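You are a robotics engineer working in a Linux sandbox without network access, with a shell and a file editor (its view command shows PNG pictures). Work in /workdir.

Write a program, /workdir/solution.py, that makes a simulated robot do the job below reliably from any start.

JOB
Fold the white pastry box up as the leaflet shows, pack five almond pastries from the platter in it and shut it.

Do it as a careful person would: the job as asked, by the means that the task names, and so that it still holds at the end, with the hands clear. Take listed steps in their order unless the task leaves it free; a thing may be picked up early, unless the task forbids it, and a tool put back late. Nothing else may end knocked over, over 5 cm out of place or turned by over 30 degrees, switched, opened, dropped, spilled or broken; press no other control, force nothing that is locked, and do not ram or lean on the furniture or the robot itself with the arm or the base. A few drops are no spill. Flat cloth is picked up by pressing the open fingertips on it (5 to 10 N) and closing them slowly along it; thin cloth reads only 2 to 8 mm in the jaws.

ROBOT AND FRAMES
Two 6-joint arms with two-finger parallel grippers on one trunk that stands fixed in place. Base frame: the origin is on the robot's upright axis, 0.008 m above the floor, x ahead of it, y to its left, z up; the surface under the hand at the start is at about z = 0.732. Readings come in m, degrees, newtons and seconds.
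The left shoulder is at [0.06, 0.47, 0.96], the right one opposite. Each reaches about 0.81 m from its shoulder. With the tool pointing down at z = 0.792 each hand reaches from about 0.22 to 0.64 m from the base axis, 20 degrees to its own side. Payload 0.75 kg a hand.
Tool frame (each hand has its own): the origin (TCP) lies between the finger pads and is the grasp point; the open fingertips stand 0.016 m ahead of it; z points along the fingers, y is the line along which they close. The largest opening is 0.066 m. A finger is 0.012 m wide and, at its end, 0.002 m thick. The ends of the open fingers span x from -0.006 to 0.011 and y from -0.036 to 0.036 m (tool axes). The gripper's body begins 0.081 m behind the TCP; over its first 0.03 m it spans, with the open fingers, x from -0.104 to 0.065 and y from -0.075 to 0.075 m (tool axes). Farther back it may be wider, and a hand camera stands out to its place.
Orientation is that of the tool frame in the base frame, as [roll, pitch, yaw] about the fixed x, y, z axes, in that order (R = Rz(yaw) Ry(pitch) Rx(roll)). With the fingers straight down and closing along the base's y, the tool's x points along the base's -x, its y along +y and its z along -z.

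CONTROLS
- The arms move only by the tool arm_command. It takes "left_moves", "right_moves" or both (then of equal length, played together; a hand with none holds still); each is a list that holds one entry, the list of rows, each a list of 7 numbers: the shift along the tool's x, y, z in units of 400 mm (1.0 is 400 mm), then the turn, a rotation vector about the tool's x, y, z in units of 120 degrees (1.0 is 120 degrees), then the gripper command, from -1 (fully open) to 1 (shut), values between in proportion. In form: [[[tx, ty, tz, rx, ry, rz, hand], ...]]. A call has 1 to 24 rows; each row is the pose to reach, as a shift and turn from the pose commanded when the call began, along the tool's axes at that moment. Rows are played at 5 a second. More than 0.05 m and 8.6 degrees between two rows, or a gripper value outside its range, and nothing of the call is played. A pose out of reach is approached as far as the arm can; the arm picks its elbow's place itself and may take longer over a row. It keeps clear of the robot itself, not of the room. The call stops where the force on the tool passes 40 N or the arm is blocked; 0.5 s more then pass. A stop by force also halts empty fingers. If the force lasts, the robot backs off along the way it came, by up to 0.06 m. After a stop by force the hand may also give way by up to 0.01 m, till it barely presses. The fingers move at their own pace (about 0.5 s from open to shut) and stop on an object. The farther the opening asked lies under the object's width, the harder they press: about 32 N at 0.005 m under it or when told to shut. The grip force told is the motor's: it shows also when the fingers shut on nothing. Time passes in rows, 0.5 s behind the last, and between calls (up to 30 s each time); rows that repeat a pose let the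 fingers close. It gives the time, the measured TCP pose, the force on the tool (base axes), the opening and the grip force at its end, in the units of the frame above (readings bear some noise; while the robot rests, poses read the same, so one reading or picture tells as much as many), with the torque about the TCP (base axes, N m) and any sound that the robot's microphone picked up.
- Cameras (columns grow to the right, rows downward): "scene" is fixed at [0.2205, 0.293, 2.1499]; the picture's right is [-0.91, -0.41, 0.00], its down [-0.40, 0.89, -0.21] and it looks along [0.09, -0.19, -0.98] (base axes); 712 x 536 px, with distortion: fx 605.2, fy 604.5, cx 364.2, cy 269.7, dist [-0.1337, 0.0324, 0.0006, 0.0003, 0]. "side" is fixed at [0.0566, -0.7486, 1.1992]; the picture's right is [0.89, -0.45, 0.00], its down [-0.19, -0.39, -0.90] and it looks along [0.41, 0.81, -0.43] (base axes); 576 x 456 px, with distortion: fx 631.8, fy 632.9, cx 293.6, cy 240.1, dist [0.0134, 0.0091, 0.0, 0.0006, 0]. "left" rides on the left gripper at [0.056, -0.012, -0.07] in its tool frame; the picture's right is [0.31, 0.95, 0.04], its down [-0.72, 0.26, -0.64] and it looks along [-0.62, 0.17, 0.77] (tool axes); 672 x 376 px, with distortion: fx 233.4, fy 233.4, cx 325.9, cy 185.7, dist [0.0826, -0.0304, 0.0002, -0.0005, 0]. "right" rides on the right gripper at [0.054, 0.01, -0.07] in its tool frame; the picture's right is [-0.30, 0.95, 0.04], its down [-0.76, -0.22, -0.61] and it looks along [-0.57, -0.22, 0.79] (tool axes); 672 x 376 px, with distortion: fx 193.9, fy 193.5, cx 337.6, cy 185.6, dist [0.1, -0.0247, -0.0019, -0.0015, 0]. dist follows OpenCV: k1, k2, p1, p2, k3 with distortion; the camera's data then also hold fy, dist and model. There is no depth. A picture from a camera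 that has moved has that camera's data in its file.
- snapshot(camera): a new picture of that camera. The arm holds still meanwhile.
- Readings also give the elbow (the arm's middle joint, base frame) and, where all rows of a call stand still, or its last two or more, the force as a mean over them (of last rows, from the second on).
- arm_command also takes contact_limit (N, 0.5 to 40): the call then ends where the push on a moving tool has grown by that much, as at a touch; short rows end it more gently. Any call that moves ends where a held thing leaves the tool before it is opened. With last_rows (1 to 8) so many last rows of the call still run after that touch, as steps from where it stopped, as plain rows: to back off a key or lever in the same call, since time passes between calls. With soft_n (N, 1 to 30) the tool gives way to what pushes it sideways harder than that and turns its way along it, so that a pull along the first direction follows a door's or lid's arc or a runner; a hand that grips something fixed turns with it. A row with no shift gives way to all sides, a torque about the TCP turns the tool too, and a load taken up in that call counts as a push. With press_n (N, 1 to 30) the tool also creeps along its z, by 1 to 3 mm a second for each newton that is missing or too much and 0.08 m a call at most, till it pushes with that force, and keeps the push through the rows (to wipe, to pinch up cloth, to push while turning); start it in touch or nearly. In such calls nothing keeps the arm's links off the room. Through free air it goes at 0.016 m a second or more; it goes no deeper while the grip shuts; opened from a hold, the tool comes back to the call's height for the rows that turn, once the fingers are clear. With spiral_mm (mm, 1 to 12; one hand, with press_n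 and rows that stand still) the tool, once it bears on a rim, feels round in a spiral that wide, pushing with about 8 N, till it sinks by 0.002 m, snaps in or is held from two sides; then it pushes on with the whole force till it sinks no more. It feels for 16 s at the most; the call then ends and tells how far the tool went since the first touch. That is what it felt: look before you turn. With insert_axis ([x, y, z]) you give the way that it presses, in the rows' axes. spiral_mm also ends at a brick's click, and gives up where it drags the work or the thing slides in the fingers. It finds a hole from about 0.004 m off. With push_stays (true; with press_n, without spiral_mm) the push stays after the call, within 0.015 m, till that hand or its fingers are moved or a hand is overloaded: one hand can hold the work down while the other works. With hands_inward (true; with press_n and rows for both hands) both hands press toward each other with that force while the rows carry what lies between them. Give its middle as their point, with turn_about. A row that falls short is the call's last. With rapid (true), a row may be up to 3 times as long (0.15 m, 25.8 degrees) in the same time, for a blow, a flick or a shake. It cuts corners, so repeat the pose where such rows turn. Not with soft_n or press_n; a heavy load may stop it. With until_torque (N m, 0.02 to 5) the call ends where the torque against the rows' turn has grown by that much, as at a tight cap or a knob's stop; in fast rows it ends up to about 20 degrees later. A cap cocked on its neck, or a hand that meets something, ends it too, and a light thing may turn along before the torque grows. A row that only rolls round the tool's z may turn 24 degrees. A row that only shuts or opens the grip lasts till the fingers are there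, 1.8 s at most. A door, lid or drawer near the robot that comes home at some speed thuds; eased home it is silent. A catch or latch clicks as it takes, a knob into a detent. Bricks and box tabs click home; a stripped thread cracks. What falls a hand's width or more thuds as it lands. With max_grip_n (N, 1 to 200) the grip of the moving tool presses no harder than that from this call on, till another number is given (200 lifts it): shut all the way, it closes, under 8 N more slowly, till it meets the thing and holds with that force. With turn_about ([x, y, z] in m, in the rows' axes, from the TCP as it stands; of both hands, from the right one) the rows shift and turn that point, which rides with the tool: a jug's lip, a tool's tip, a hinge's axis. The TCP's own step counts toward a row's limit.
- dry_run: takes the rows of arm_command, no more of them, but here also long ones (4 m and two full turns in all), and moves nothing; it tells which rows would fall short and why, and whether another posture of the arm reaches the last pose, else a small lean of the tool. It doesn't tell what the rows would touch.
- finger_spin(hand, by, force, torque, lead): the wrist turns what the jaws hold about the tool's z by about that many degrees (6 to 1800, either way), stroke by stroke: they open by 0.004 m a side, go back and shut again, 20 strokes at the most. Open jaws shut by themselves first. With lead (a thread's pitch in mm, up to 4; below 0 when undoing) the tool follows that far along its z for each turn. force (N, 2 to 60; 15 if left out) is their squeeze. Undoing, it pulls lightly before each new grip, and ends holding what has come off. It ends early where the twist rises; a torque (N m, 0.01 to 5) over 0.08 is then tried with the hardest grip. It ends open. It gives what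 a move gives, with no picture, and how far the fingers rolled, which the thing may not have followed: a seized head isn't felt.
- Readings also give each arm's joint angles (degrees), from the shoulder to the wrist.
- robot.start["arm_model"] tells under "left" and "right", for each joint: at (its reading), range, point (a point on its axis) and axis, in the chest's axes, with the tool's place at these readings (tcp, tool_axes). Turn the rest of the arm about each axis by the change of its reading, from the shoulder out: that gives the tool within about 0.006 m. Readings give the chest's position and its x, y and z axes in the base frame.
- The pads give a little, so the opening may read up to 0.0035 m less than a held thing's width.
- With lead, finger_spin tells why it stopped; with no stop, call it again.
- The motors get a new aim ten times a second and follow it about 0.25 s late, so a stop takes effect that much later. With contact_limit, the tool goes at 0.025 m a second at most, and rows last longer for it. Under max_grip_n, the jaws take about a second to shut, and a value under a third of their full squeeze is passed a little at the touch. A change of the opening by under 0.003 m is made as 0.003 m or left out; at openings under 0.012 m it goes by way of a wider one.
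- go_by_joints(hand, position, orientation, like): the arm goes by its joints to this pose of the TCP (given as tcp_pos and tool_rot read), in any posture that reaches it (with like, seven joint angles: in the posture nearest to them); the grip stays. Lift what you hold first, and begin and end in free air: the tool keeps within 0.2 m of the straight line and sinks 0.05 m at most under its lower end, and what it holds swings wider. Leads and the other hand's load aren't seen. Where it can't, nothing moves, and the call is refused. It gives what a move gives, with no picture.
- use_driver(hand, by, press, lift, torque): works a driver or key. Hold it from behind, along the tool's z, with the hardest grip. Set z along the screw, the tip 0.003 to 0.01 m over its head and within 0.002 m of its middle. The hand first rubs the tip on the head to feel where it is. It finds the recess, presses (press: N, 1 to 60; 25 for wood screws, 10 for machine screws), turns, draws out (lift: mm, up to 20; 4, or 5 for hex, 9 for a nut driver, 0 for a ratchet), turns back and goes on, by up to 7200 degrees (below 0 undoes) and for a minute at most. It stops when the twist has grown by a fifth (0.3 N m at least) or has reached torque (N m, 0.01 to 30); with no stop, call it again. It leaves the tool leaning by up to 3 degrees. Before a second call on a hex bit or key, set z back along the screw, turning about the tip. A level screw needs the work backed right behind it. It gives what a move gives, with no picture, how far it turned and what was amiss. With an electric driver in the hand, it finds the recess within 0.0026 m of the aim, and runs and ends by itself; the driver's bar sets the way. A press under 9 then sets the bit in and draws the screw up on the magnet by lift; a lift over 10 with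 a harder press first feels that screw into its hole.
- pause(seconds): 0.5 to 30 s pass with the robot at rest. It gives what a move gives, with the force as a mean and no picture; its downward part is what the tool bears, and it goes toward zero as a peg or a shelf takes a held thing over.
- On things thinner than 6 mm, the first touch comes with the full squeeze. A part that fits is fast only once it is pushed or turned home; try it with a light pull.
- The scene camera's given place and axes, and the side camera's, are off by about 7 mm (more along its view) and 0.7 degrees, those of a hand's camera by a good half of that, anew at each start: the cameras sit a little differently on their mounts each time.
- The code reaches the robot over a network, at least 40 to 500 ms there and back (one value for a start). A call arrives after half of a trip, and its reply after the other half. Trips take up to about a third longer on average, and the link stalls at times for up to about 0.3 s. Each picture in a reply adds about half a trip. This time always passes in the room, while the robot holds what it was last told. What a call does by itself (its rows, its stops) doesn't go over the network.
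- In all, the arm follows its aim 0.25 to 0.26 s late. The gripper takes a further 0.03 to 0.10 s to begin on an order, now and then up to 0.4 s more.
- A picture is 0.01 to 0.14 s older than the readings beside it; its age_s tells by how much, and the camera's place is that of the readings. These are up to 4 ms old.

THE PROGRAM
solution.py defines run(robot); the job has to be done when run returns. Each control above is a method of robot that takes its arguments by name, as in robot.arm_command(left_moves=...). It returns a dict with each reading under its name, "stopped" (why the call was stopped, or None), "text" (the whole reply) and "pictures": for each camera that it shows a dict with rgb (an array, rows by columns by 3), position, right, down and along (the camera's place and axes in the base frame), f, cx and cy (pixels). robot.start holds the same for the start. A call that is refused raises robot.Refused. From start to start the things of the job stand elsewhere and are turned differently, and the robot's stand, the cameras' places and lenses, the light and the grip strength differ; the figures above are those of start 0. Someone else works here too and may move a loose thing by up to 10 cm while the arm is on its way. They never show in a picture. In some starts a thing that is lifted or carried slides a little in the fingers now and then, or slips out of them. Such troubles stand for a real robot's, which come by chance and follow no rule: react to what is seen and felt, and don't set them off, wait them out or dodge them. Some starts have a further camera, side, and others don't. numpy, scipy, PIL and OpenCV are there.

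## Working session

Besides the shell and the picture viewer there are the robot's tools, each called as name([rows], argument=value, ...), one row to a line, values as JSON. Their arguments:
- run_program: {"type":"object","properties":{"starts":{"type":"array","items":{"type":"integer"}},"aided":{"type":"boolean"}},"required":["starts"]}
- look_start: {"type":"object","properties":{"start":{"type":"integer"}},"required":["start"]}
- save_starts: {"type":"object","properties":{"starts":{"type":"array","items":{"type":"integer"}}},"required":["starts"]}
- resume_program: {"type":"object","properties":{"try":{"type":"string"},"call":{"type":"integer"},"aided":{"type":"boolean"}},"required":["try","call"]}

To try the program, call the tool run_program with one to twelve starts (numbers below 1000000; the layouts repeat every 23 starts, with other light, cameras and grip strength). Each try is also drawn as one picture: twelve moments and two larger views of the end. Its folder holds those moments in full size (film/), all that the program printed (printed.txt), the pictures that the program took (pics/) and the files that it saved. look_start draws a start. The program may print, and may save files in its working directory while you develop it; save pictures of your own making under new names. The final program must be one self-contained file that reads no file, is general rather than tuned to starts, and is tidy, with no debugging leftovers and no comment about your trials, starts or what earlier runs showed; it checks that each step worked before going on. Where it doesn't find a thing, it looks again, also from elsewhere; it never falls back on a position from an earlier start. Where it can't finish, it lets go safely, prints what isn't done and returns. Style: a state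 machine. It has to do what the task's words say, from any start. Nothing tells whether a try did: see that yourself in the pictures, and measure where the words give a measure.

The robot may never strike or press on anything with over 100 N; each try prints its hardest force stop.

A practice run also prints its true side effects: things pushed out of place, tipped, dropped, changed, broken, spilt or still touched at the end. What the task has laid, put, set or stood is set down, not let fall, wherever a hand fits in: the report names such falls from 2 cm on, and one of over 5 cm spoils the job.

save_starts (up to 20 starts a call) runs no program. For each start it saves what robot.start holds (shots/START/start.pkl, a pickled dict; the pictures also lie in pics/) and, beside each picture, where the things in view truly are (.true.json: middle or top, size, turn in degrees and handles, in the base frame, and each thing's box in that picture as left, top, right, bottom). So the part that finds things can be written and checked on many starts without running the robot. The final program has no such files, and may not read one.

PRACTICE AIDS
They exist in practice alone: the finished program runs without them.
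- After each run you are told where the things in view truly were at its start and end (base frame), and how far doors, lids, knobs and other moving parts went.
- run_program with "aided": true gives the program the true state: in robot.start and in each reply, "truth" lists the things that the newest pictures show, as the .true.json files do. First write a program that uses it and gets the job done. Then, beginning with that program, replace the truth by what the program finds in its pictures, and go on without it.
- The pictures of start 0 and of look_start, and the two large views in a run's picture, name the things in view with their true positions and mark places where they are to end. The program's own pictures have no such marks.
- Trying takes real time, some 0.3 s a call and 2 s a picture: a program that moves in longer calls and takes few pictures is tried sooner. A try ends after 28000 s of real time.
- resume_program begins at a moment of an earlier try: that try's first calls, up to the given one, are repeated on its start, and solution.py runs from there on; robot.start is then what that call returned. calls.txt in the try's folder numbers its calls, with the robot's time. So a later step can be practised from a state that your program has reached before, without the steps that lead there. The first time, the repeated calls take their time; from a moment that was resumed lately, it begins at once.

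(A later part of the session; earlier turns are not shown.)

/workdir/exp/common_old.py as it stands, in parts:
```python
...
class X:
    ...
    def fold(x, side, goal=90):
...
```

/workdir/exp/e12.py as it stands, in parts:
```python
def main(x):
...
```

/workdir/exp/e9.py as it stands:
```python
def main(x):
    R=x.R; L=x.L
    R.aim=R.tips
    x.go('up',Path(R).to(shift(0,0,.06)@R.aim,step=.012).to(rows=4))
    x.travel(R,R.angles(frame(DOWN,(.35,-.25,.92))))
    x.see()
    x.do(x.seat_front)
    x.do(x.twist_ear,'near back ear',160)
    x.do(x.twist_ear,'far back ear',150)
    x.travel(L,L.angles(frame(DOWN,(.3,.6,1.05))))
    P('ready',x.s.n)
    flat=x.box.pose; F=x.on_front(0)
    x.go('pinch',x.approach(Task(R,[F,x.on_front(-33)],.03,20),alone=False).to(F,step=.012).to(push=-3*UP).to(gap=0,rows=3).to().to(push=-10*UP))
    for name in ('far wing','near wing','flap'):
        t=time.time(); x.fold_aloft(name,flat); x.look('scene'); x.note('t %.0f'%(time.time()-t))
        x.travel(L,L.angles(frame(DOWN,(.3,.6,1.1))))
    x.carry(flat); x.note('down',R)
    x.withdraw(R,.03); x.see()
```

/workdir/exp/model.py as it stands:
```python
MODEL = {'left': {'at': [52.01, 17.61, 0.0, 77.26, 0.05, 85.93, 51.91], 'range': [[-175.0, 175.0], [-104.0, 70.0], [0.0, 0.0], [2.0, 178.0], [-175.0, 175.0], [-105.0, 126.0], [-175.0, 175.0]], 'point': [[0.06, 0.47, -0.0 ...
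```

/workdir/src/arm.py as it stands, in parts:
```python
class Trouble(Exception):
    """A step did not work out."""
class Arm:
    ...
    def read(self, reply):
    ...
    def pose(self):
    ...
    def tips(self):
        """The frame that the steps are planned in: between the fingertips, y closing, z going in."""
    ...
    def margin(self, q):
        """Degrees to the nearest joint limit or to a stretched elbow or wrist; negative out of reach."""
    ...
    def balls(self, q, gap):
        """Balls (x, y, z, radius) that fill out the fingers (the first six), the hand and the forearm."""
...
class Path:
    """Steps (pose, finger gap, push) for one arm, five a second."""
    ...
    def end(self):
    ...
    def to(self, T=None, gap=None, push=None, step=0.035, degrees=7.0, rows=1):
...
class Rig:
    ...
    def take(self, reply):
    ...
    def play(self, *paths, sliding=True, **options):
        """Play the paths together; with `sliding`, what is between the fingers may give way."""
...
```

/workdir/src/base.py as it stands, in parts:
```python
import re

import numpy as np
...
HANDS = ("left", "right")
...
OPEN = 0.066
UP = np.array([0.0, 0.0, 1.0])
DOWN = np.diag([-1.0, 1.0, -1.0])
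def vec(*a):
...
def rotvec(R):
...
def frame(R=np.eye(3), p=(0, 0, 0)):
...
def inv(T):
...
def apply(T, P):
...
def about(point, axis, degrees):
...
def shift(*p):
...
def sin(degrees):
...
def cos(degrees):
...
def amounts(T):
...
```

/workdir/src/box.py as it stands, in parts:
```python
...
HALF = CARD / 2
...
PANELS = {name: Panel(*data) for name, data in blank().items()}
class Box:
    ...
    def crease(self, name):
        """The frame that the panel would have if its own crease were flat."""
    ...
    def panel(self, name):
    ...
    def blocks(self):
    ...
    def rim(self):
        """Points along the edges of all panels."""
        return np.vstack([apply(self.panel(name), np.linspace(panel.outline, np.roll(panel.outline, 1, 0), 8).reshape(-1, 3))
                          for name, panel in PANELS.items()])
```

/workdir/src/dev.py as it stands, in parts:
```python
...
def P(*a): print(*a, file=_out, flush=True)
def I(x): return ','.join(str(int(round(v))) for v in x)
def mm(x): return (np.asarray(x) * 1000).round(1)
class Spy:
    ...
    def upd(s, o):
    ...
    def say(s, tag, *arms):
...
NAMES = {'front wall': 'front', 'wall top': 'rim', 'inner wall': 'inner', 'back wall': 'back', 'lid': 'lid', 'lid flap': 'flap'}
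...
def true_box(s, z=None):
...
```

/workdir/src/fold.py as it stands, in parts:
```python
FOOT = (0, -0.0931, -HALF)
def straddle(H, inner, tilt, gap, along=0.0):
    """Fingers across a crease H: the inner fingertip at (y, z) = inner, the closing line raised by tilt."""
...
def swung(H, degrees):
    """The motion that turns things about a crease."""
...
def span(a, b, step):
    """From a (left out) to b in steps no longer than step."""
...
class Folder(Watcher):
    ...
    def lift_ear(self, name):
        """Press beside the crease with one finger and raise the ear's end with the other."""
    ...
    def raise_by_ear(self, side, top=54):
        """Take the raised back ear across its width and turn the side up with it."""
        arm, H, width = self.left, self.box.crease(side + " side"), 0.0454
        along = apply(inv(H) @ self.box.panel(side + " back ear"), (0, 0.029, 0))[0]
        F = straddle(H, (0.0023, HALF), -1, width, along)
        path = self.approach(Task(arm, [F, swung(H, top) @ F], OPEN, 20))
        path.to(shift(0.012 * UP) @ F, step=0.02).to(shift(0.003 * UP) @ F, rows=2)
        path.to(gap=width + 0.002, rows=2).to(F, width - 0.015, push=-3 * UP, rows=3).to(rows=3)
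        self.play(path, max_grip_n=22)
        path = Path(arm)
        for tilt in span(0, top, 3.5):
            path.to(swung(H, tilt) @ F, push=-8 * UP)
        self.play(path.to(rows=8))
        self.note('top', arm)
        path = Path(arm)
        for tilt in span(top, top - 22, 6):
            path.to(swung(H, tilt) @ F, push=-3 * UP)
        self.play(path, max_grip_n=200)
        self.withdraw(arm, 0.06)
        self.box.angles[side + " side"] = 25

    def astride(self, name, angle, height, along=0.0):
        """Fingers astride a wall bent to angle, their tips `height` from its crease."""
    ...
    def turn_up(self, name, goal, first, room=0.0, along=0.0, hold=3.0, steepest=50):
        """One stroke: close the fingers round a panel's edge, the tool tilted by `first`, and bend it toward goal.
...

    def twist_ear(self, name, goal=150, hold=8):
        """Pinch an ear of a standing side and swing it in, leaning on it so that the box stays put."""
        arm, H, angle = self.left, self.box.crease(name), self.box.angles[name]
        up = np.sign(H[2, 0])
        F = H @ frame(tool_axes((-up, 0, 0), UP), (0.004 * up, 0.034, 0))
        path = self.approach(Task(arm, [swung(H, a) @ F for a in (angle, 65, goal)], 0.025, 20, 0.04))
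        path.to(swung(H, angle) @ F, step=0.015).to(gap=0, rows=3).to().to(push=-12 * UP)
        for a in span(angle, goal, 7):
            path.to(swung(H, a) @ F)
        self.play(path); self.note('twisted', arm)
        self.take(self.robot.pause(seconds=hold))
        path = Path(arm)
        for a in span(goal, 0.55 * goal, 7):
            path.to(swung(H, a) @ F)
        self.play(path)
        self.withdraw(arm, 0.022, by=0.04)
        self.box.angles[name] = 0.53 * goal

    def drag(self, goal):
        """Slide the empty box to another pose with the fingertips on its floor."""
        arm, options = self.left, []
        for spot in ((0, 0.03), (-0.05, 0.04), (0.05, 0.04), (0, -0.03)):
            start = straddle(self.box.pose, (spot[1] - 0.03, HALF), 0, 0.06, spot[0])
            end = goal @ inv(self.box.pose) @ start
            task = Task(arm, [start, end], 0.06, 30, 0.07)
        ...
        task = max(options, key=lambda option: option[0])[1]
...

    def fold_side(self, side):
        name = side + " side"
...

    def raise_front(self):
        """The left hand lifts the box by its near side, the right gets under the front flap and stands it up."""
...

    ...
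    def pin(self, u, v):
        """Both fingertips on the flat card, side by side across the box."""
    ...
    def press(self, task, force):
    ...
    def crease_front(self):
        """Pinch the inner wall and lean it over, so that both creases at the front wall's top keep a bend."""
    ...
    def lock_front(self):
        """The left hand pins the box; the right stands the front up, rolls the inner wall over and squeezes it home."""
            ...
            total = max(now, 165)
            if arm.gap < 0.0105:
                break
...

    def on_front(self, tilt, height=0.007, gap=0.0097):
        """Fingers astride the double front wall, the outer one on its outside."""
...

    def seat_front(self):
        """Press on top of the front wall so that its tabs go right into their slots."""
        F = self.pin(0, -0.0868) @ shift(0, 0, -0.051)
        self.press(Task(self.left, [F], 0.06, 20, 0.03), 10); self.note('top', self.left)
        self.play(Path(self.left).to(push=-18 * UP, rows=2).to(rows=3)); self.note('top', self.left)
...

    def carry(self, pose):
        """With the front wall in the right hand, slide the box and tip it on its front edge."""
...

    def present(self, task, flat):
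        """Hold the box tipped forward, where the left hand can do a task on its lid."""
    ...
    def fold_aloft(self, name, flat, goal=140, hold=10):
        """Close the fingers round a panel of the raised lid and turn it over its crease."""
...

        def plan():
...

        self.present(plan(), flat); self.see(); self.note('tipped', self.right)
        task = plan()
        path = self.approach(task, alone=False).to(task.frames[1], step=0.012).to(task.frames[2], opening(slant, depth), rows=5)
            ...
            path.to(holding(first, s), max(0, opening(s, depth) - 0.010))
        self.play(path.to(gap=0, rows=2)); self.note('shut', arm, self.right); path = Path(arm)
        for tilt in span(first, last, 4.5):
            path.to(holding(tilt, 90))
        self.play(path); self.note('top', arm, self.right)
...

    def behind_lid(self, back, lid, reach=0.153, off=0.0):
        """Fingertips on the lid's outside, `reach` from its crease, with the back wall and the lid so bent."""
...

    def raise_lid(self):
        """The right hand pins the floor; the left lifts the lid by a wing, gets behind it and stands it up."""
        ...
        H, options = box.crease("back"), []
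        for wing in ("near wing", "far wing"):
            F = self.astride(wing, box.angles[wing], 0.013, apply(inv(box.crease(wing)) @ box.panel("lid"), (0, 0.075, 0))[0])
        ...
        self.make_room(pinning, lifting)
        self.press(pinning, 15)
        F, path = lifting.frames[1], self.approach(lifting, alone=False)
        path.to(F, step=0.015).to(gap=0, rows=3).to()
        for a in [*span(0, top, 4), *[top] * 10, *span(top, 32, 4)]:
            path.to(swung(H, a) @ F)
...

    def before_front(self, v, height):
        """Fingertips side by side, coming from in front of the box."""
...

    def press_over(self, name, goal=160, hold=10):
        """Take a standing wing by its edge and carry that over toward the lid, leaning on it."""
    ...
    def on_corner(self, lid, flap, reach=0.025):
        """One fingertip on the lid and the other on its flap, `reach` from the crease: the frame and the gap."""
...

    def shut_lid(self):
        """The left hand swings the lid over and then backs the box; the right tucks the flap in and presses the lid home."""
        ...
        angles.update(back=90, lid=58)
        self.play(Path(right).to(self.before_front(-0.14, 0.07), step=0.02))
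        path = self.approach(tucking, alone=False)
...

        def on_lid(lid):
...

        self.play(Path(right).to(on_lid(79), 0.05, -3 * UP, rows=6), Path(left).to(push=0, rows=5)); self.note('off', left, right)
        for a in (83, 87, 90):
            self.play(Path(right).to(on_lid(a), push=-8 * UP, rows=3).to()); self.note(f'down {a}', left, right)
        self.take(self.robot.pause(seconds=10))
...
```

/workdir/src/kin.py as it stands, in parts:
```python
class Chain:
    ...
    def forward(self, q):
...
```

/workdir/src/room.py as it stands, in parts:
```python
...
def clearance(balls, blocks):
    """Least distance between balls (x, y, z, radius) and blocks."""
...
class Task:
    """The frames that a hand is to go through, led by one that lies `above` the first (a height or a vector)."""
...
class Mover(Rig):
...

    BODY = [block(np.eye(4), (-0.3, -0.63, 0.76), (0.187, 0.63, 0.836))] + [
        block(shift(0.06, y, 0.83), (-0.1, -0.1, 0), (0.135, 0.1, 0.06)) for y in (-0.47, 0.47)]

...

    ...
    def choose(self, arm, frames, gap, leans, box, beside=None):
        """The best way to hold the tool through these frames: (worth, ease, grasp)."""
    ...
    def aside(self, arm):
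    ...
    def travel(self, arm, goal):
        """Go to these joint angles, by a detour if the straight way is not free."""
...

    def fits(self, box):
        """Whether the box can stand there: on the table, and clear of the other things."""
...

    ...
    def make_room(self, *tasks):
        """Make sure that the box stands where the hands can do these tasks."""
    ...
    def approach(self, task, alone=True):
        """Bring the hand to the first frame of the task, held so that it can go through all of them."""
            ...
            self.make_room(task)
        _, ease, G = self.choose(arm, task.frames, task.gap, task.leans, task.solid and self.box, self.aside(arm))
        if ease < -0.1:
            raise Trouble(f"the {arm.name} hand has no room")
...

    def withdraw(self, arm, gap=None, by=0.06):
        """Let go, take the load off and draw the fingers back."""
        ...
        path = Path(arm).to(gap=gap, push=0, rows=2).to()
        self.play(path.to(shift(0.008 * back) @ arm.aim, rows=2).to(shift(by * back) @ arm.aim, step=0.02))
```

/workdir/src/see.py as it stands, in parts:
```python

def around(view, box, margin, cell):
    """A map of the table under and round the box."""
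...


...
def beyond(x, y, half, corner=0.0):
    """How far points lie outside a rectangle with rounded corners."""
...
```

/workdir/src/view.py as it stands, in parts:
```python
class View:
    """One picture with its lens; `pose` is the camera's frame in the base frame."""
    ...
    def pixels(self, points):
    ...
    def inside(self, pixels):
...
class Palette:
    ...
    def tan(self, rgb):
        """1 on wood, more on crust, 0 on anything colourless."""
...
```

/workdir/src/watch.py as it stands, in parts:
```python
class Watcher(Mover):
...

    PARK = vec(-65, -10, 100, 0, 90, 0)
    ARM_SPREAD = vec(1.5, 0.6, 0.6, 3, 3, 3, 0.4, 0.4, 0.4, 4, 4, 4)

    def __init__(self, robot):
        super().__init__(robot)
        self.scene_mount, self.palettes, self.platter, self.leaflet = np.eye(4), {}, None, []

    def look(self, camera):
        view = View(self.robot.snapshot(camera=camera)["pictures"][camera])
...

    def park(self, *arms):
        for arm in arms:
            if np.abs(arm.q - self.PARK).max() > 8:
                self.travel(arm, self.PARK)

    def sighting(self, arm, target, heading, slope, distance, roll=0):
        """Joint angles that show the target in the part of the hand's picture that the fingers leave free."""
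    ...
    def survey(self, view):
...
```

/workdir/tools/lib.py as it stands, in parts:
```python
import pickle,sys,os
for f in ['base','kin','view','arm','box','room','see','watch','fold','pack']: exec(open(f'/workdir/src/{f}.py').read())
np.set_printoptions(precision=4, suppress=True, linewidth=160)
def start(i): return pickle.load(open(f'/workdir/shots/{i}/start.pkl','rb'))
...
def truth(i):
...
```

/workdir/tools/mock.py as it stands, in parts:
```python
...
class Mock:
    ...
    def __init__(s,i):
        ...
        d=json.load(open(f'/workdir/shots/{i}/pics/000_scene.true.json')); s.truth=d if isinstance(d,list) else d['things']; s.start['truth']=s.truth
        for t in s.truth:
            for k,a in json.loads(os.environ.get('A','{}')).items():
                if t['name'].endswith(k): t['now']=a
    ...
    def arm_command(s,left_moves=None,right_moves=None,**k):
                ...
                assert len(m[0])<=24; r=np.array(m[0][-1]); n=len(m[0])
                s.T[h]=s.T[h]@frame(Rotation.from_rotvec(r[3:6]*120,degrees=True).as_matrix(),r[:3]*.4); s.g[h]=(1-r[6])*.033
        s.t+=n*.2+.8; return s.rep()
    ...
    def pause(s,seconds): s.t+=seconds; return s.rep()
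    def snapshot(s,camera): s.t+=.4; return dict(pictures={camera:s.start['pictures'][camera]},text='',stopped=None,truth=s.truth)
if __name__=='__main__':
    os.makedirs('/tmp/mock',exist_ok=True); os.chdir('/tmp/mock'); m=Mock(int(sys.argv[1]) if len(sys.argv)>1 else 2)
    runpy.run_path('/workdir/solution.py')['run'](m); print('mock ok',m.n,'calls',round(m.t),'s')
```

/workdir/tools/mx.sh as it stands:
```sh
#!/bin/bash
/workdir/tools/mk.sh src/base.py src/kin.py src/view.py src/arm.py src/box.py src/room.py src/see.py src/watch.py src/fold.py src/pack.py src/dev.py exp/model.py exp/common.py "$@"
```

View /tmp/a.png

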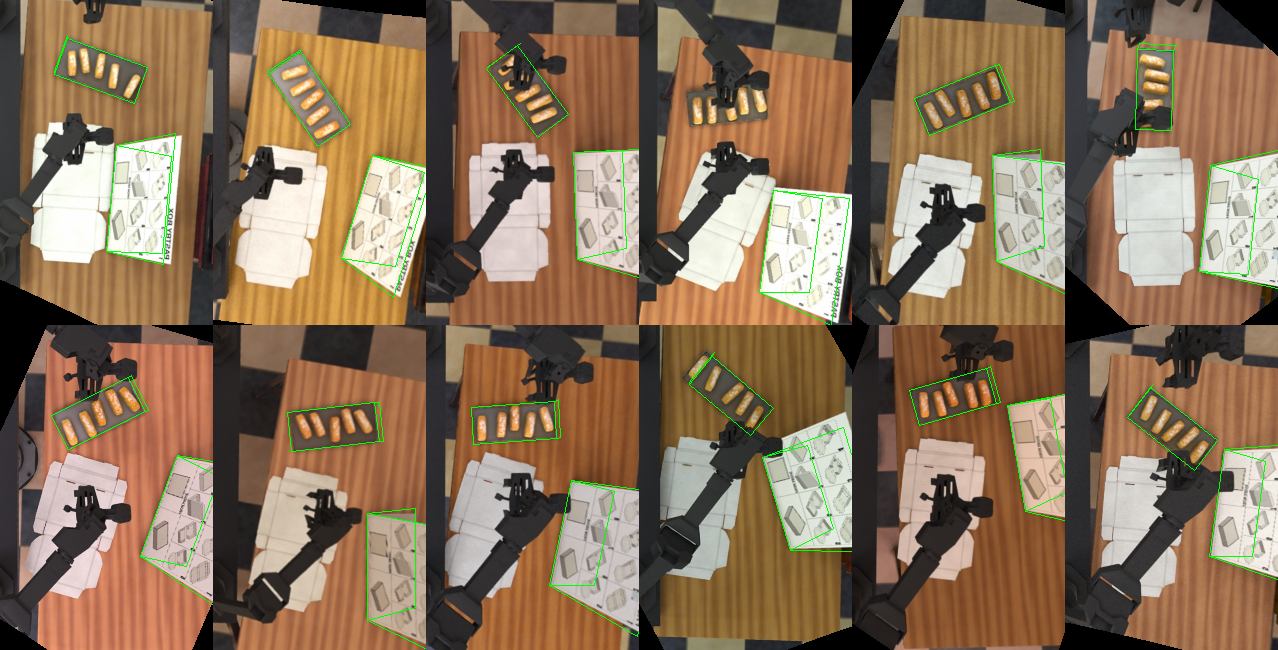

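```bash
cd /workdir && ls runs/059_start2 runs/059_start2/pics | head -30; head -12 runs/059_start2/calls.txt | cut -c1-150; ls runs/059_start2/pics | wc -l; grep -c snapshot runs/059_start2/calls.txt; cat tools/mk.sh; cat > /tmp/l.py <<'E'
exec(open('/workdir/tools/lib.py').read())
for i in range(12):
    T=truth(i); s=start(i)
    b=[t for t in T if t['name']=='white pastry box'][0]
    ps=[t for t in T if t['name']=='almond pastry']
    print(i,'box',np.round(b['centre'][:2],2),round(b['yaw']),'R',[float(round(np.hypot(p['centre'][0]-.06,p['centre'][1]+.47),2)) for p in ps],'L',[float(round(np.hypot(p['centre'][0]-.06,p['centre'][1]-.47),2)) for p in ps],'cam',np.round(s['pictures']['scene']['position'],2))
E
python3 /tmp/l.py
```

```text
runs/059_start2:
calls.txt
film
film.png
out.txt
pics
printed.txt
solution.py

runs/059_start2/pics:
459_scene.json
459_scene.png
460_left.json
460_left.png
461_right.json
461_right.png
465_scene.json
465_scene.png
469_scene.json
469_scene.png
470_scene.json
470_scene.png
476_right.json
476_right.png
480_right.json
480_right.png
482_right.json
482_right.png
485_scene.json
485_scene.png
1 1.1 s go_by_joints
2 2.2 s go_by_joints
3 4.1 s pause
4 4.4 s snapshot
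5 6.6 s pause
6 6.9 s snapshot
7 9.4 s go_by_joints
8 10.7 s arm_command
9 19.8 s arm_command
10 24.0 s arm_command
11 26.1 s arm_command
12 28.6 s arm_command
72
105
#!/bin/bash
cd /workdir; cat "$@" > solution.py; python3 -m py_compile solution.py && date
0 box [0.38 0.14] 4 R [0.37, 0.62, 0.54, 0.47, 0.41] L [0.83, 0.87, 0.86, 0.87, 0.86] cam [0.22 0.29 2.15]
1 box [0.39 0.23] 9 R [0.54, 0.48, 0.43, 0.66, 0.6] L [0.77, 0.79, 0.82, 0.71, 0.73] cam [0.4  0.06 2.05]
2 box [0.41 0.2 ] 0 R [0.44, 0.39, 0.51, 0.61, 0.57] L [0.81, 0.86, 0.79, 0.76, 0.79] cam [0.05 0.08 2.16]
3 box [0.47 0.23] 21 R [0.49, 0.53, 0.61, 0.45, 0.56] L [0.69, 0.73, 0.83, 0.66, 0.79] cam [0.02 0.17 2.14]
4 box [0.45 0.27] 10 R [0.53, 0.66, 0.63, 0.53, 0.59] L [0.74, 0.92, 0.85, 0.68, 0.79] cam [ 0.07 -0.08  1.97]
5 box [0.44 0.22] -2 R [0.47, 0.41, 0.49, 0.54, 0.45] L [0.78, 0.87, 0.71, 0.66, 0.83] cam [0.18 0.39 1.83]
6 box [0.42 0.19] 16 R [0.48, 0.51, 0.55, 0.51, 0.6] L [0.66, 0.72, 0.85, 0.79, 0.9] cam [ 0.26 -0.03  1.79]
7 box [0.44 0.23] 12 R [0.64, 0.54, 0.61, 0.51, 0.69] L [0.85, 0.76, 0.79, 0.72, 0.89] cam [-0.08 -0.08  2.3 ]
8 box [0.39 0.18] 17 R [0.6, 0.56, 0.5, 0.47, 0.43] L [0.83, 0.77, 0.76, 0.71, 0.66] cam [0.08 0.02 1.76]
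9 box [0.34 0.09] 8 R [0.57, 0.45, 0.51, 0.29, 0.36] L [0.82, 0.86, 0.85, 0.9, 0.88] cam [0.12 0.19 1.83]
10 box [0.44 0.11] 5 R [0.43, 0.38, 0.45, 0.57, 0.53] L [0.79, 0.76, 0.84, 0.92, 0.88] cam [ 0.15 -0.11  1.75]
11 box [0.4  0.17] 5 R [0.51, 0.44, 0.7, 0.63, 0.57] L [0.75, 0.77, 0.75, 0.77, 0.75] cam [0.07 0.09 1.72]
```

```bash
cd /workdir && cp -r src /tmp/src_ctx6 && cp exp/common.py exp/common2.py && python3 - <<'E'
import re
def sub(f,a,b,n=1):
    s=open(f).read(); assert a in s,(f,a); open(f,'w').write(s.replace(a,b,n))
def cut(f,a,b,new):
    s=open(f).read(); i=s.index(a); j=s.index(b,i) if b else len(s); open(f,'w').write(s[:i]+new+s[j:])
open('tools/ed.py','w').write('''def sub(f,a,b,n=1):
    f='/workdir/'+f; s=open(f).read(); assert a in s,(f,a); open(f,'w').write(s.replace(a,b,n))
def cut(f,a,b,new):
    f='/workdir/'+f; s=open(f).read(); i=s.index(a); j=s.index(b,i) if b else len(s); open(f,'w').write(s[:i]+new+s[j:])
def add(f,new): open('/workdir/'+f,'a').write(new)
''')
exec(open('tools/ed.py').read())
sub('src/base.py','import re\n','import collections\nimport enum\nimport itertools\nimport re\n')
sub('src/see.py','def around(','''def hidden(points, eye, balls):
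    """Which points the balls hide from the eye."""
    rays, centres = points - eye, balls[:, :3] - eye
    nearest = rays[:, None] * np.clip(rays @ centres.T / (rays ** 2).sum(1)[:, None], 0, 1)[..., None]
    return (np.linalg.norm(nearest - centres, axis=2) < balls[:, 3]).any(1)


def around(''')
sub('src/watch.py','''        self.scene_mount, self.palettes, self.platter, self.leaflet = np.eye(4), {}, None, []
''','''        self.scene_mount, self.palettes, self.platter, self.leaflet = np.eye(4), {}, None, []
        self.lenses = {camera: View(robot.start["pictures"][camera]) for camera in ("scene", *HANDS)}
''')
add('src/watch.py','''
    def lookout(self, arm):
        """Bring the hand to where its camera sees the box from the side and leaves the scene camera's view free."""
        points, lens, eye = self.box.rim()[::5], self.lenses[arm.name], self.lenses["scene"].pose[:3, 3]
        middle, beside = points.mean(0), self.aside(arm)
        facing = rotvec(self.box.pose[:3, :3])[2] + (-15 if arm is self.left else 75)

        def worth(q):
            if arm.margin(q) < 10:
                return -9.0
            lens.pose, balls = arm.chain.forward(q + arm.offset) @ arm.mount, arm.balls(q, arm.gap)
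            shown = lens.inside(lens.pixels(points)) & ~hidden(points, lens.pose[:3, 3], balls[:6])
            best = middle - 0.3 * vec(cos(45) * cos(facing), cos(45) * sin(facing), -sin(45))
            return (shown.mean() - hidden(points, eye, balls + (0, 0, 0, 0.01)).mean()
                    - 1.5 * np.linalg.norm(lens.pose[:3, 3] - best) - np.abs(q - arm.q).max() / 3000)

        options = [self.sighting(arm, middle, facing + swing, *rest) for swing, *rest in itertools.product(
            range(-45, 46, 15), (40, 50, 60), (0.3, 0.37), (-150, -100, -50, 0, 50, 100, 150))]
        for q in sorted(options, key=worth, reverse=True):
            if self.ease(arm, [q], arm.gap, self.box, True, beside) == 1:
                if worth(q) > worth(arm.q) + 0.08:
                    self.travel(arm, q)
                return

    def see(self, *arms):
        """Look at the box from above and with these hands, and bring its model up to date."""
        for arm in arms:
            self.lookout(arm)
        self.take(self.robot.pause(seconds=0.6))
        self.track([self.look(camera) for camera in ["scene"] + [arm.name for arm in arms]])
        return self.box
''')
add('src/room.py','''    def engaged(self, arm):
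        """Whether the fingers are at the box or down at the table."""
        fingers = arm.balls(arm.q, arm.gap)[:6]
        return arm.pose[2, 3] < self.table + 0.045 or bool(self.box) and clearance(fingers, self.box.blocks()) < 0.008

    def let_go(self):
        """Open both hands a little and draw them back from whatever they are at."""
        for arm in self.arms[::-1]:
            for by in (0.07, 0.04, 0.02):
                try:
                    if self.engaged(arm):
                        self.play(Path(arm).to(arm.tips, min(OPEN, arm.gap + 0.016), push=0, rows=3), max_grip_n=200)
                        self.withdraw(arm, by=by)
                except Trouble:
                    continue


''')
sub('src/room.py','step=0.02))\n\n\n    def engaged','step=0.02))\n\n    def engaged')
sub('src/watch.py','''    PARK = vec(-65, -10, 100, 0, 90, 0)
''','')
cut('src/watch.py','    def park(','    def sighting','')
sub('src/room.py','    BODY = [','    PARK = vec(-65, -10, 100, 0, 90, 0)\n    BODY = [')
sub('src/room.py','    def fits(','''    def park(self, *arms):
        for arm in arms:
            if np.abs(arm.q - self.PARK).max() > 8:
                self.travel(arm, self.PARK)

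    def fits(''')
cut('src/room.py','        _, ease, G = self.choose(arm, task.frames, task.gap, task.leans, task.solid and self.box, self.aside','        if ease < -0.1','''        plan, other = (arm, task.frames, task.gap, task.leans, task.solid and self.box), self.other(arm)
        if not self.engaged(other) and self.choose(*plan, self.aside(arm) + (0, 0, 0, 0.04))[0] < self.choose(*plan)[0]:
            self.park(other)
        _, ease, G = self.choose(*plan, self.aside(arm))
''')
F='src/fold.py'
cut(F,'    def fold_side(','    def raise_front','')
sub(F,'def twist_ear(self, name, goal=150, hold=8)','def twist_ear(self, name, goal=162, hold=10)')
cut(F,'            if arm.gap < 0.0105:','    def on_front(','''            if total > 234:
                break
        else:
            raise Trouble("the inner wall doesn't roll over")
        self.play(Path(arm).to(self.on_front(0, 0.008, 0.034), 0.034, push=-8 * UP, rows=4).to(rows=3)); self.note('low', arm)
        self.play(Path(arm).to(self.on_front(-4, 0.009), 0, rows=6).to(rows=5)); self.note('squeezed', arm)
        path = Path(arm).to(self.on_front(2), rows=4).to(rows=3).to(self.on_front(8), rows=4).to(rows=3)
        self.play(path.to(push=-20 * UP, rows=3).to(rows=4)); self.note('home', arm)
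        latched = arm.gap < 0.012
        self.play(Path(arm).to(push=-3 * UP, rows=3).to(straddle(H, (-0.0033, 0.008), 0, 0), 0.03, rows=4).to())
        self.withdraw(arm, by=0.07)
        self.withdraw(self.left, by=0.08)
        self.box.angles.update(dict(front=90, rim=78, inner=102) if latched else dict(front=55, rim=53, inner=55))

''')
cut(F,'        self.press(Task(self.left, [F], 0.06, 20, 0.03), 10)','    def carry(','''        task = Task(self.left, [F], 0.06, 20, 0.03)
        self.make_room(task)
        self.press(task, 10); self.note('top', self.left)
        self.play(Path(self.left).to(push=-18 * UP, rows=2).to(rows=3).to(push=-26 * UP, rows=2).to(rows=6)); self.note('top', self.left)
        self.withdraw(self.left, by=0.04)
        self.box.angles.update(front=90, rim=90, inner=90)

    def take_front(self, *poses):
        """Grip the double front wall with the right hand, so that it can bring the box to these poses."""
        F = self.on_front(0)
        task = Task(self.right, [F] + [pose @ inv(self.box.pose) @ F for pose in poses], 0.03, 20)
        path = self.approach(task, alone=self.box.angles["back"] < 15).to(F, step=0.012)
        self.play(path.to(push=-3 * UP).to(gap=0, rows=3).to().to(push=-10 * UP)); self.note('pinch', self.right)
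        if not 0.005 < self.right.gap < 0.014:
            raise Trouble("the front wall is not between the fingers")

''')
sub(F,'self.present(plan(), flat); self.see(); self.note','self.present(plan(), flat)\n        self.see(arm); self.note')
sub(F,'''        self.play(path.to(gap=0, rows=2)); self.note('shut', arm, self.right); path = Path(arm)
''','''        self.play(path.to(gap=0, rows=2)); self.note('shut', arm, self.right)
        path = Path(arm)
''')
cut(F,'    def raise_lid(','        self.press(pinning, 15)','''    def plan_raising(self, start=21):
        """The tasks of pinning the floor, of lifting the lid by a wing, and of standing it up from `start` on."""
        arm, box, options = self.left, self.box, []
        H = box.crease("back")
        for wing in ("near wing", "far wing"):
            F = self.astride(wing, box.angles[wing], 0.013, apply(inv(box.crease(wing)) @ box.panel("lid"), (0, 0.075, 0))[0])
            F = about(F[:3, 3], H[:3, 0], -33) @ F
            options.append(Task(arm, [F, swung(H, 70 - box.angles["back"]) @ F], 0.03, 0, -0.055 * F[:3, 2]))
        lifting = max(options, key=lambda task: self.choose(arm, task.frames, task.gap, task.leans, box)[0])
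        arc = [self.behind_lid(a, 6, off=0.020 * np.tan(np.radians(max(0, 49 - a)))) for a in span(start - 17, 88, 4)]
        arc += [self.behind_lid(90, a) for a in (10, 14, 18, 22)]
        return Task(self.right, [self.pin(0, 0.0)], 0.04, (30,), 0.06), lifting, Task(arm, arc, 0.04, 0, -0.04 * arc[0][:3, 2])

    def lift_lid(self):
        """The right hand pins the floor and the left lifts the lid by a wing."""
        arm, H, (pinning, lifting, _) = self.left, self.box.crease("back"), self.plan_raising()
        start = self.box.angles["back"]
''')
cut(F,'        for a in [*span(0, top, 4), *[top]','    def before_front','''        for a in [*span(start, 70, 4), *[70] * 10, *span(70, 32, 4)]:
            path.to(swung(H, a - start) @ F)
        self.play(path); self.note('lifted', arm)
        self.withdraw(arm, 0.025, by=0.05)
        self.withdraw(self.right, by=0.08)
        self.box.angles.update(back=21, lid=4)

    def stand_lid(self):
        """The right hand pins the floor; the left gets behind the lifted lid and stands it up."""
        arm, (pinning, _, standing) = self.left, self.plan_raising(self.box.angles["back"])
        self.press(pinning, 15)
        path = self.approach(standing, alone=False)
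        for F in standing.frames[1:]:
            path.to(F, step=0.012)
        self.play(path.to()); self.note('up', arm)
        self.take(self.robot.pause(seconds=10))
        path = Path(arm)
        for a in span(100, 48, 5):
            path.to(self.behind_lid(a, 6))
        self.play(path.to(path.end[0] @ shift(0, 0, -0.05), step=0.02))
        self.withdraw(self.right, by=0.08)
        self.box.angles.update(back=42, lid=8)

''')
cut(F,'    def shut_lid(','        self.play(Path(right).to(self.before_front(-0.14','''    def plan_shutting(self, back=42, lid=8):
        """The tasks of stopping the box at its front, of swinging the lid over, and of tucking the flap in."""
        stop, flap = self.before_front(-0.095, 0.04), self.box.angles["flap"]
        arc = [self.behind_lid(a, lid, np.interp(a, (45, 90), (0.15, 0.08))) for a in span(back - 12, 90, 4)]
        arc += [self.behind_lid(90, a, np.interp(a, (10, 58), (0.08, 0.06))) for a in span(lid, 58, 3)]
        backing = frame(arc[-1][:3, :3], apply(self.box.pose, (0, 0.0945, 0.038))) @ shift(0.0049, 0, 0)
        taken, gap = self.on_corner(66, flap)
        coming = [frame(taken[:3, :3], self.on_corner(a, flap)[0][:3, 3]) for a in span(45, 66, 3)]
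        return (Task(self.right, [stop], 0.04, 0, -0.03 * stop[:3, 2]),
                Task(self.left, [*arc, backing], 0.04, 0, -0.04 * arc[0][:3, 2], False),
                Task(self.right, [*coming, self.on_corner(78, 103)[0]], gap, 20, 0.012, False))

    def shut_lid(self):
        """The left hand swings the lid over and then backs the box; the right tucks the flap in and presses the lid home."""
        left, right, angles, ahead = self.left, self.right, self.box.angles, self.box.pose[:3, 1]
        stopping, swinging, tucking = self.plan_shutting(angles["back"], angles["lid"])
        (_, *arc, backing), (_, *coming, _) = swinging.frames, tucking.frames
        self.make_room(stopping, swinging, tucking)
        self.play(self.approach(stopping, alone=False).to(stopping.frames[1], step=0.01))
        path = self.approach(swinging, alone=False)
        for F in arc:
            path.to(F, step=0.012)
        self.play(path.to()); self.note('half', left, right)
        angles.update(back=90, lid=58)
''')
sub(F,'''        for a in (83, 87, 90):
            self.play(Path(right).to(on_lid(a), push=-8 * UP, rows=3).to())''','''        for a in (83, 87, 90):
            self.play(Path(right).to(on_lid(a), push=-3 * UP, rows=3).to())''')
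sub(F,'''        """Slide the empty box to another pose with the fingertips on its floor."""
''','''        """Slide the box to another pose: with the fingertips on its floor or, once the lid is up, by its front wall."""
        if self.box.angles["back"] > 15:
            self.take_front(goal)
            self.carry(goal)
            return self.withdraw(self.right, 0.025)
''')
E
cat > src/pack.py <<'E'


class Packer(Folder):
    """Moves the pastries into the box."""

    def slots(self, size=Pastry.SIZE):
        """Places in the box, in the order of packing: one along the back wall and four side by side before it."""
        outer, height = 0.083 - size[1] / 2, HALF + size[2] / 2
        return [Pastry(self.box.pose @ frame(turn(UP, yaw), (u, v, height)), size)
                for u, v, yaw in [(0, 0.058, 0)] + [(u, -0.02, 90) for u in np.linspace(outer, -outer, 4)]]

    def plan_packing(self):
        """Tasks that stand for setting the pastries down."""
        first, far, *_, near = self.slots()
        return [Task(self.right, [F], 0.045, 30) for F in (first.hold(18), far.hold(0), near.hold(0))]

    def elbow_room(self, pastry, others):
        """How far each finger may stand off the pastry, to come down between it and what lies beside it."""
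        steps, room = np.arange(0.001, 0.017, 0.001), []
        for side in (-1, 1):
            points = apply(pastry.pose, np.outer(side * (pastry.size[1] / 2 + steps), (0, 1, 0)))
            free = np.abs(beyond(*apply(inv(self.platter[0]), points).T[:2], self.platter[1]) + 0.002) > 0.003
            for other in others:
                free &= beyond(*apply(inv(other.pose), points).T[:2], other.size / 2) > 0
            room.append(max(0.002, np.cumprod(free).sum() / 2000))
        return room

    def plan_transfer(self, pastry, slot, others):
        """The best task that takes a pastry to its slot, and how good it is."""
        room, level, options = self.elbow_room(pastry, others), self.box.pose[2, 3] + 0.068, []
        for tilt in (0, 10, -10, 18, -18, 26, -26, 32, -32):
            if options and max(option[0] for option in options) > 1 - abs(tilt) / 60:
                break
            for half_turn in (0, 180):
                pick, place = pastry.hold(tilt), Pastry(slot.pose @ frame(turn(UP, half_turn)), slot.size).hold(tilt)
                over = [shift((level - F[2, 3]) * UP) @ F for F in (pick, place)]
                beside = shift((room[1] - room[0]) / 2 * pastry.pose[:3, 1]) @ pick
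                task = Task(self.right, [beside, pick, *over, place], (pastry.size[1] + sum(room)) / cos(tilt), 40, 0.05)
                worth = self.choose(self.right, task.frames, task.gap, task.leans, self.box)[0]
                options.append((worth - abs(tilt) / 60, task))
        return max(options, key=lambda option: option[0])

    def move_pastry(self, task):
        """Take a pastry with a light grip, carry it low over the front wall and set it down."""
        arm, (_, beside, pick, high, over, place) = task.arm, task.frames
        self.play(self.approach(task, alone=False).to(shift(0.008 * UP) @ beside, step=0.012).to(beside, rows=3).to()); self.note('at', arm)
        short = arm.tips[2, 3] - beside[2, 3]
        if short > 0.003:
            pick, high, over, place = (shift((short + 0.002) * UP) @ F for F in (pick, high, over, place))
        self.play(Path(arm).to(gap=0).to(pick, rows=2).to(rows=5), max_grip_n=4); self.note('grip', arm)
        if not 0.02 < arm.gap < 0.044:
            raise Trouble("no pastry is between the fingers")
        path = Path(arm).to(high, step=0.015).to(over, step=0.03).to().to(shift(0.008 * UP) @ place, step=0.012)
        self.play(path.to(place, rows=3).to(), sliding=False); self.note('down', arm)
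        self.play(Path(arm).to(gap=arm.gap + 0.007).to(rows=3), max_grip_n=200)
        self.play(Path(arm).to(shift(0.02 * UP) @ place, step=0.007).to(over, step=0.02))
E
python3 - <<'E'
exec(open('/workdir/tools/ed.py').read())
sub('src/box.py','''                          for name, panel in PANELS.items()])
''','''                          for name, panel in PANELS.items()])


class Pastry:
    """A pastry: its frame (x along it, z up, in its middle) and its length, width and height."""

    SIZE = vec(0.099, 0.0345, 0.0235)

    def __init__(self, pose, size):
        self.pose, self.size = pose, np.asarray(size, float)

    def hold(self, tilt):
        """Fingers across the pastry, their tips close over what it lies on."""
        depth = (self.size[2] / 2 - 0.003 - self.size[1] / 2 * abs(sin(tilt))) / cos(tilt)
        return self.pose @ frame(turn((1, 0, 0), tilt) @ DOWN) @ shift(0, 0, depth)

    def lies_at(self, slot):
        D = inv(slot.pose) @ self.pose
        return abs(D[0, 3]) < 0.014 and abs(D[1, 3]) < 0.012 and abs(D[1, 0]) < sin(14)
''')
E
cat > src/job.py <<'E'


class State(enum.Enum):
    """The steps of the job, each with the number of turns that it may take."""

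    SURVEY = ("finding the flat box", 4)
    SIDES = ("folding the sides up", 26)
    EARS = ("folding the ears in", 16)
    FRONT = ("raising the front wall", 6)
    CREASE = ("bending the inner wall", 6)
    LOCK = ("locking the inner wall", 12)
    WINGS = ("folding the wings and the flap", 14)
    LID = ("raising the lid", 10)
    PACK = ("packing the pastries", 18)
    SHUT = ("shutting the box", 7)
    DONE = ("", 1)


class Job(Packer):
    """The state machine. In each turn, a state does the next thing that the box is seen to lack, or hands on."""

    def __init__(self, robot):
        super().__init__(robot)
        self.state, self.turns = State.SURVEY, collections.Counter()

    def run(self):
        while self.state is not State.DONE and self.turns[self.state] < self.state.value[1]:
            self.turns[self.state] += 1
            self.turn()
        self.let_go()
        self.attempt(self.park, *self.arms)
        if self.state is not State.DONE:
            print("Not done:", ", ".join(state.value[0] for state in list(State)[list(State).index(self.state):-1]))

    def turn(self):
        following = self.attempt(getattr(self, "on_" + self.state.name.lower() + "_state"))
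        if following:
            self.state = following
        elif self.state is not State.SURVEY:
            any(self.attempt(self.see, *self.arms) for _ in range(3))

    def attempt(self, action, *arguments):
        """The result of the action, or None if the box had to be moved first or something went wrong."""
        try:
            return action(*arguments)
        except Cramped as cramped:
            self.attempt(self.drag, *cramped.args)
        except Trouble as trouble:
            print(f"While {self.state.value[0]}: {trouble}")
            self.let_go()

    def on_survey_state(self):
        self.calibrate()
        return State.SIDES

    def on_sides_state(self):
        for side in ("near", "far"):
            angle = self.box.angles[side + " side"]
            if angle < 12 and self.box.angles[side + " back ear"] < 10:
                return self.lift_ear(side + " back ear")
            if angle < 12:
                return self.raise_by_ear(side)
            if angle < 76:
                return self.turn_up(side + " side", 139, 0 if angle < 45 else -12, hold=3 if angle < 45 else 12)
        return State.EARS

    def on_ears_state(self):
        for name in ("far back ear", "near back ear", "near front ear", "far front ear"):
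            if self.box.angles[name] < 74:
                return self.twist_ear(name)
        return State.FRONT

    def on_front_state(self):
        return self.raise_front() if self.box.angles["front"] < 30 else State.CREASE

    def on_crease_state(self):
        return self.crease_front() if self.box.angles["rim"] + self.box.angles["inner"] < 55 else State.LOCK

    def on_lock_state(self):
        if sum(self.box.angles[name] for name in ("front", "rim", "inner")) < 255:
            self.heard = ""
            return self.lock_front()
        return State.WINGS if self.heard.count("click") >= 2 else self.seat_front()

    def on_wings_state(self):
        flat, angles = self.box.pose, self.box.angles
        strokes = [(name, *rest) for name, least, *rest in (("far wing", 45, 140, 3), ("near wing", 45, 140, 3), ("flap", 40, 98, 1))
                   if angles[name] < least]
        if strokes:
            self.take_front(flat @ about(FOOT, (1, 0, 0), 33))
            for name, goal, hold in strokes:
                self.fold_aloft(name, flat, goal, hold)
                self.lookout(self.left)
            self.carry(flat)
            return self.withdraw(self.right, 0.03)
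        for name in ("near wing", "far wing"):
            if angles[name] < 87:
                return self.press_over(name, 156)
        return State.LID

    def on_lid_state(self):
        if self.box.angles["back"] < 12:
            self.make_room(*self.plan_packing(), *self.plan_raising(), *self.plan_shutting())
            return self.lift_lid()
        return self.stand_lid() if self.box.angles["back"] < 34 else State.PACK

    def on_pack_state(self):
        pastries, slots = self.pastries(), self.slots()
        free = [k for k, slot in enumerate(slots) if not any(pastry.lies_at(slot) for pastry in pastries)]
        loose = [pastry for pastry in pastries if not any(map(pastry.lies_at, slots))]
        if not free:
            return State.SHUT
        if not loose:
            raise Trouble("no pastry is to be seen")
        pastry = max(loose, key=lambda p: (np.abs(apply(inv(self.box.pose), p.pose[:3, 3])).max() < 0.11,
                                           np.linalg.norm(p.pose[:3, 3] - self.right.chain.shoulder)))
        things, self.things = self.things, self.leaflet
        try:
            worth, task = self.plan_transfer(pastry, self.slots(pastry.size)[free[0]], [p for p in pastries if p is not pastry])
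            self.note(f'slot {free[0]} worth {worth:.2f} gap {task.gap:.3f} tilt {task.frames[1][2, 1]:.2f}')
            self.move_pastry(task)
        finally:
            self.things = things

    def on_shut_state(self):
        return self.shut_lid() if self.box.angles["back"] + self.box.angles["lid"] < 172 else State.DONE


def run(robot):
    Job(robot).run()
E
cat > exp/common.py <<'E'

print = lambda *a, **k: __builtins__['print'](*a, **(k or dict(file=_out, flush=True))) if isinstance(__builtins__, dict) else __builtins__.print(*a, **(k or dict(file=_out, flush=True)))
def logged(f):
    def g(x, *a, **k):
        P(f'{x.s.n:3d} t{x.s.o.get("time_s",0):.0f} >>', f.__name__, *[v if isinstance(v, str) else f'{I(v[:2,3]*1000)}/{rotvec(v[:3,:3])[2]:.0f}' for v in a[:1] if isinstance(v, (str, np.ndarray))]); x.last = f.__name__ + ' ' + (a[0] if a and isinstance(a[0], str) else '')
        return f(x, *a, **k)
    return g
class X(Job):
    def __init__(x, robot):
        x.s = Spy(robot); x.log = []; x.last = ''; x.mock = 'Mock' in str(robot)
        if 'arm_model' not in robot.start or not all(c in robot.start.get('pictures', {}) for c in ('scene', *HANDS)):
            x.s.start = dict(robot.start); x.s.start['arm_model'] = MODEL
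            x.s.start['pictures'] = {h: x.s.snapshot(camera=h)['pictures'][h] for h in ('scene', *HANDS)}
        super().__init__(x.s); x.L = x.left; x.R = x.right
    def look(x, camera):
        v = super().look(camera); v.camera = camera; v.call = x.s.n; v.truth = x.s.all; return v
    def calibrate(x):
        if x.mock: x.park(*x.arms); x.box = true_box(x.s); x.survey(x.look('scene')); return
        super().calibrate()
        if AIDED: P('calib error', amounts(inv(true_box(x.s).pose) @ x.box.pose).round(1)[2:], *[a.offset.round(1) for a in x.arms], amounts(x.scene_mount).round(1))
        x.dump([], x.box, x.box, [])
    def dump(x, views, guess, box, fresh):
        x.log.append(dict(call=x.s.n, state=x.state.name, last=x.last, guess=(guess.pose, dict(guess.angles)), box=(box.pose, dict(box.angles)), fresh=fresh, heard=x.heard,
                          views=[(v.camera, v.call, v.pose, v.truth) for v in views], balls=[a.balls(a.q, a.gap) for a in x.arms]))
        pickle.dump(dict(log=x.log, origin=x.origin, table=x.table, things=x.things, leaflet=x.leaflet, platter=x.platter, scene_mount=x.scene_mount,
                         palettes={k: (p.wood, p.card) for k, p in x.palettes.items()}, arms=[(a.offset, a.mount, a.told_mount) for a in x.arms]), open('log.pkl', 'wb'))
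    def track(x, views):
        if x.mock: return
        now = {}
        for v in views: x.s.upd(dict(truth=v.truth)); now.update(x.s.now)
        x.s.upd(dict(truth=list(now.values()))); box = true_box(x.s, x.origin[2, 3]); fresh = [NAMES[k] for k in now if k in NAMES]
        fresh += [n.split()[0] + ' side' for n in fresh if n.endswith('ear') and box.angles[n.split()[0] + ' side'] > 7]
        box.angles = {n: (box if n in fresh else x.box).angles[n] for n in PANELS}
        x.dump(views, x.box, box, fresh); x.box = box; x.note('see' + ''.join(' ?' + ''.join(w[0] for w in n.split()) for n in PANELS if n not in fresh and n != 'floor'))
    def pastries(x):
        if x.mock:
            x.ps = getattr(x, 'ps', None) or [Pastry(frame(turn(UP, t['yaw']), t['centre']), t['size']) for t in x.s.r.pastries]; return x.ps
        x.park(x.R); T = {}; views = [x.look('scene')]
        x.lookout(x.R); views += [x.look(c) for c in HANDS]
        for v in views: T.update({tuple(t['size']): t for t in v.truth if t['name'] == 'almond pastry'})
        x.seen = getattr(x, 'seen', {}) | T; x.last = 'pastries'; x.dump(views, x.box, x.box, [])
        P('   pastries', len(T), *[f"{I(mm(apply(inv(x.box.pose),t['centre'])))}/{t['yaw']:.0f}/{t['tilt']}" for t in x.seen.values()])
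        return [Pastry(frame(turn(UP, t['yaw']), t['centre']), t['size']) for t in x.seen.values()]
    def move_pastry(x, task):
        super().move_pastry(task)
        if x.mock: p = min(x.ps, key=lambda p: np.linalg.norm(p.pose[:3, 3] - task.frames[2][:3, 3])); p.pose = task.frames[-1] @ inv(task.frames[2]) @ p.pose
    def note(x, tag, *arms):
        if not x.mock or 'slot' in tag: x.s.say(tag, *arms)
    def go(x, tag, *paths, **k): x.play(*paths, **k); x.note(tag, *[p.arm for p in paths])
for _n in 'lift_ear raise_by_ear turn_up twist_ear drag raise_front crease_front lock_front seat_front take_front fold_aloft press_over lift_lid stand_lid move_pastry shut_lid'.split(): setattr(X, _n, logged(getattr(X, _n)))

def run(robot):
    global AIDED; AIDED = 'truth' in robot.start
    try: x = X(robot); robot.x = x if x.mock else None; main(x)
    except Exception: P(traceback.format_exc()[-900:])
E
sed -i 's/robot.x = x if x.mock else None; /x.mock and setattr(robot, "x", x); /' exp/common.py
echo 'def main(x): x.run()' > exp/all.py
sed -i 's#src/pack.py#src/pack.py src/job.py#' tools/mx.sh; sed -i "s/'fold','pack'\]/'fold','pack','job']/" tools/lib.py
python3 - <<'E'
exec(open('/workdir/tools/ed.py').read())
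sub('tools/mock.py',"        for t in s.truth:\n","        s.pastries=[t for t in truth(i) if t['name']=='almond pastry']\n        for t in s.truth:\n")
sub('tools/mock.py',"s.g[h]=(1-r[6])*.033","s.g[h]=max((1-r[6])*.033,.03 if s.x.last.startswith('move_p') else .009 if h=='right' and not s.x.last.startswith('raise_f') else .053 if s.x.last.startswith('lift_ear') else .042 if s.x.last.startswith('raise_by') else .002)")
sub('tools/mock.py',"os.makedirs('/tmp/mock',exist_ok=True); os.chdir('/tmp/mock');","d='/tmp/mock'+(sys.argv[1] if len(sys.argv)>1 else ''); os.makedirs(d,exist_ok=True); os.chdir(d);")
E
tools/mx.sh exp/all.py; time python3 tools/mock.py 2; cat /tmp/mock2/out.txt
```

```text
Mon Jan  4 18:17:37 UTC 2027
mock ok 235 calls 628 s
  3 t4 >> lift_ear near back ear
 14 t24 >> raise_by_ear near
 25 t45 >> turn_up near side
 37 t72 >> lift_ear far back ear
 47 t90 >> raise_by_ear far
 57 t110 >> turn_up far side
 69 t136 >> twist_ear far back ear
 80 t165 >> twist_ear near back ear
 91 t194 >> twist_ear near front ear
104 t228 >> twist_ear far front ear
104 t228 >> drag 351,230/-0
113 t243 >> twist_ear far front ear
127 t279 >> raise_front
127 t279 >> drag 411,230/-0
136 t294 >> raise_front
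152 t333 >> crease_front
167 t373 >> lock_front
167 t373 >> drag 371,110/-0
178 t392 >> lock_front
202 t443 >> seat_front
213 t461 >> seat_front
224 t479 >> seat_front
235 t497 >> seat_front
246 t515 >> seat_front
257 t533 >> seat_front
268 t551 >> seat_front
279 t569 >> seat_front
290 t587 >> seat_front
301 t605 >> seat_front
Not done: locking the inner wall, folding the wings and the flap, raising the lid, packing the pastries, shutting the box
real	0m14.338s
user	0m14.298s
sys	0m0.128s
```

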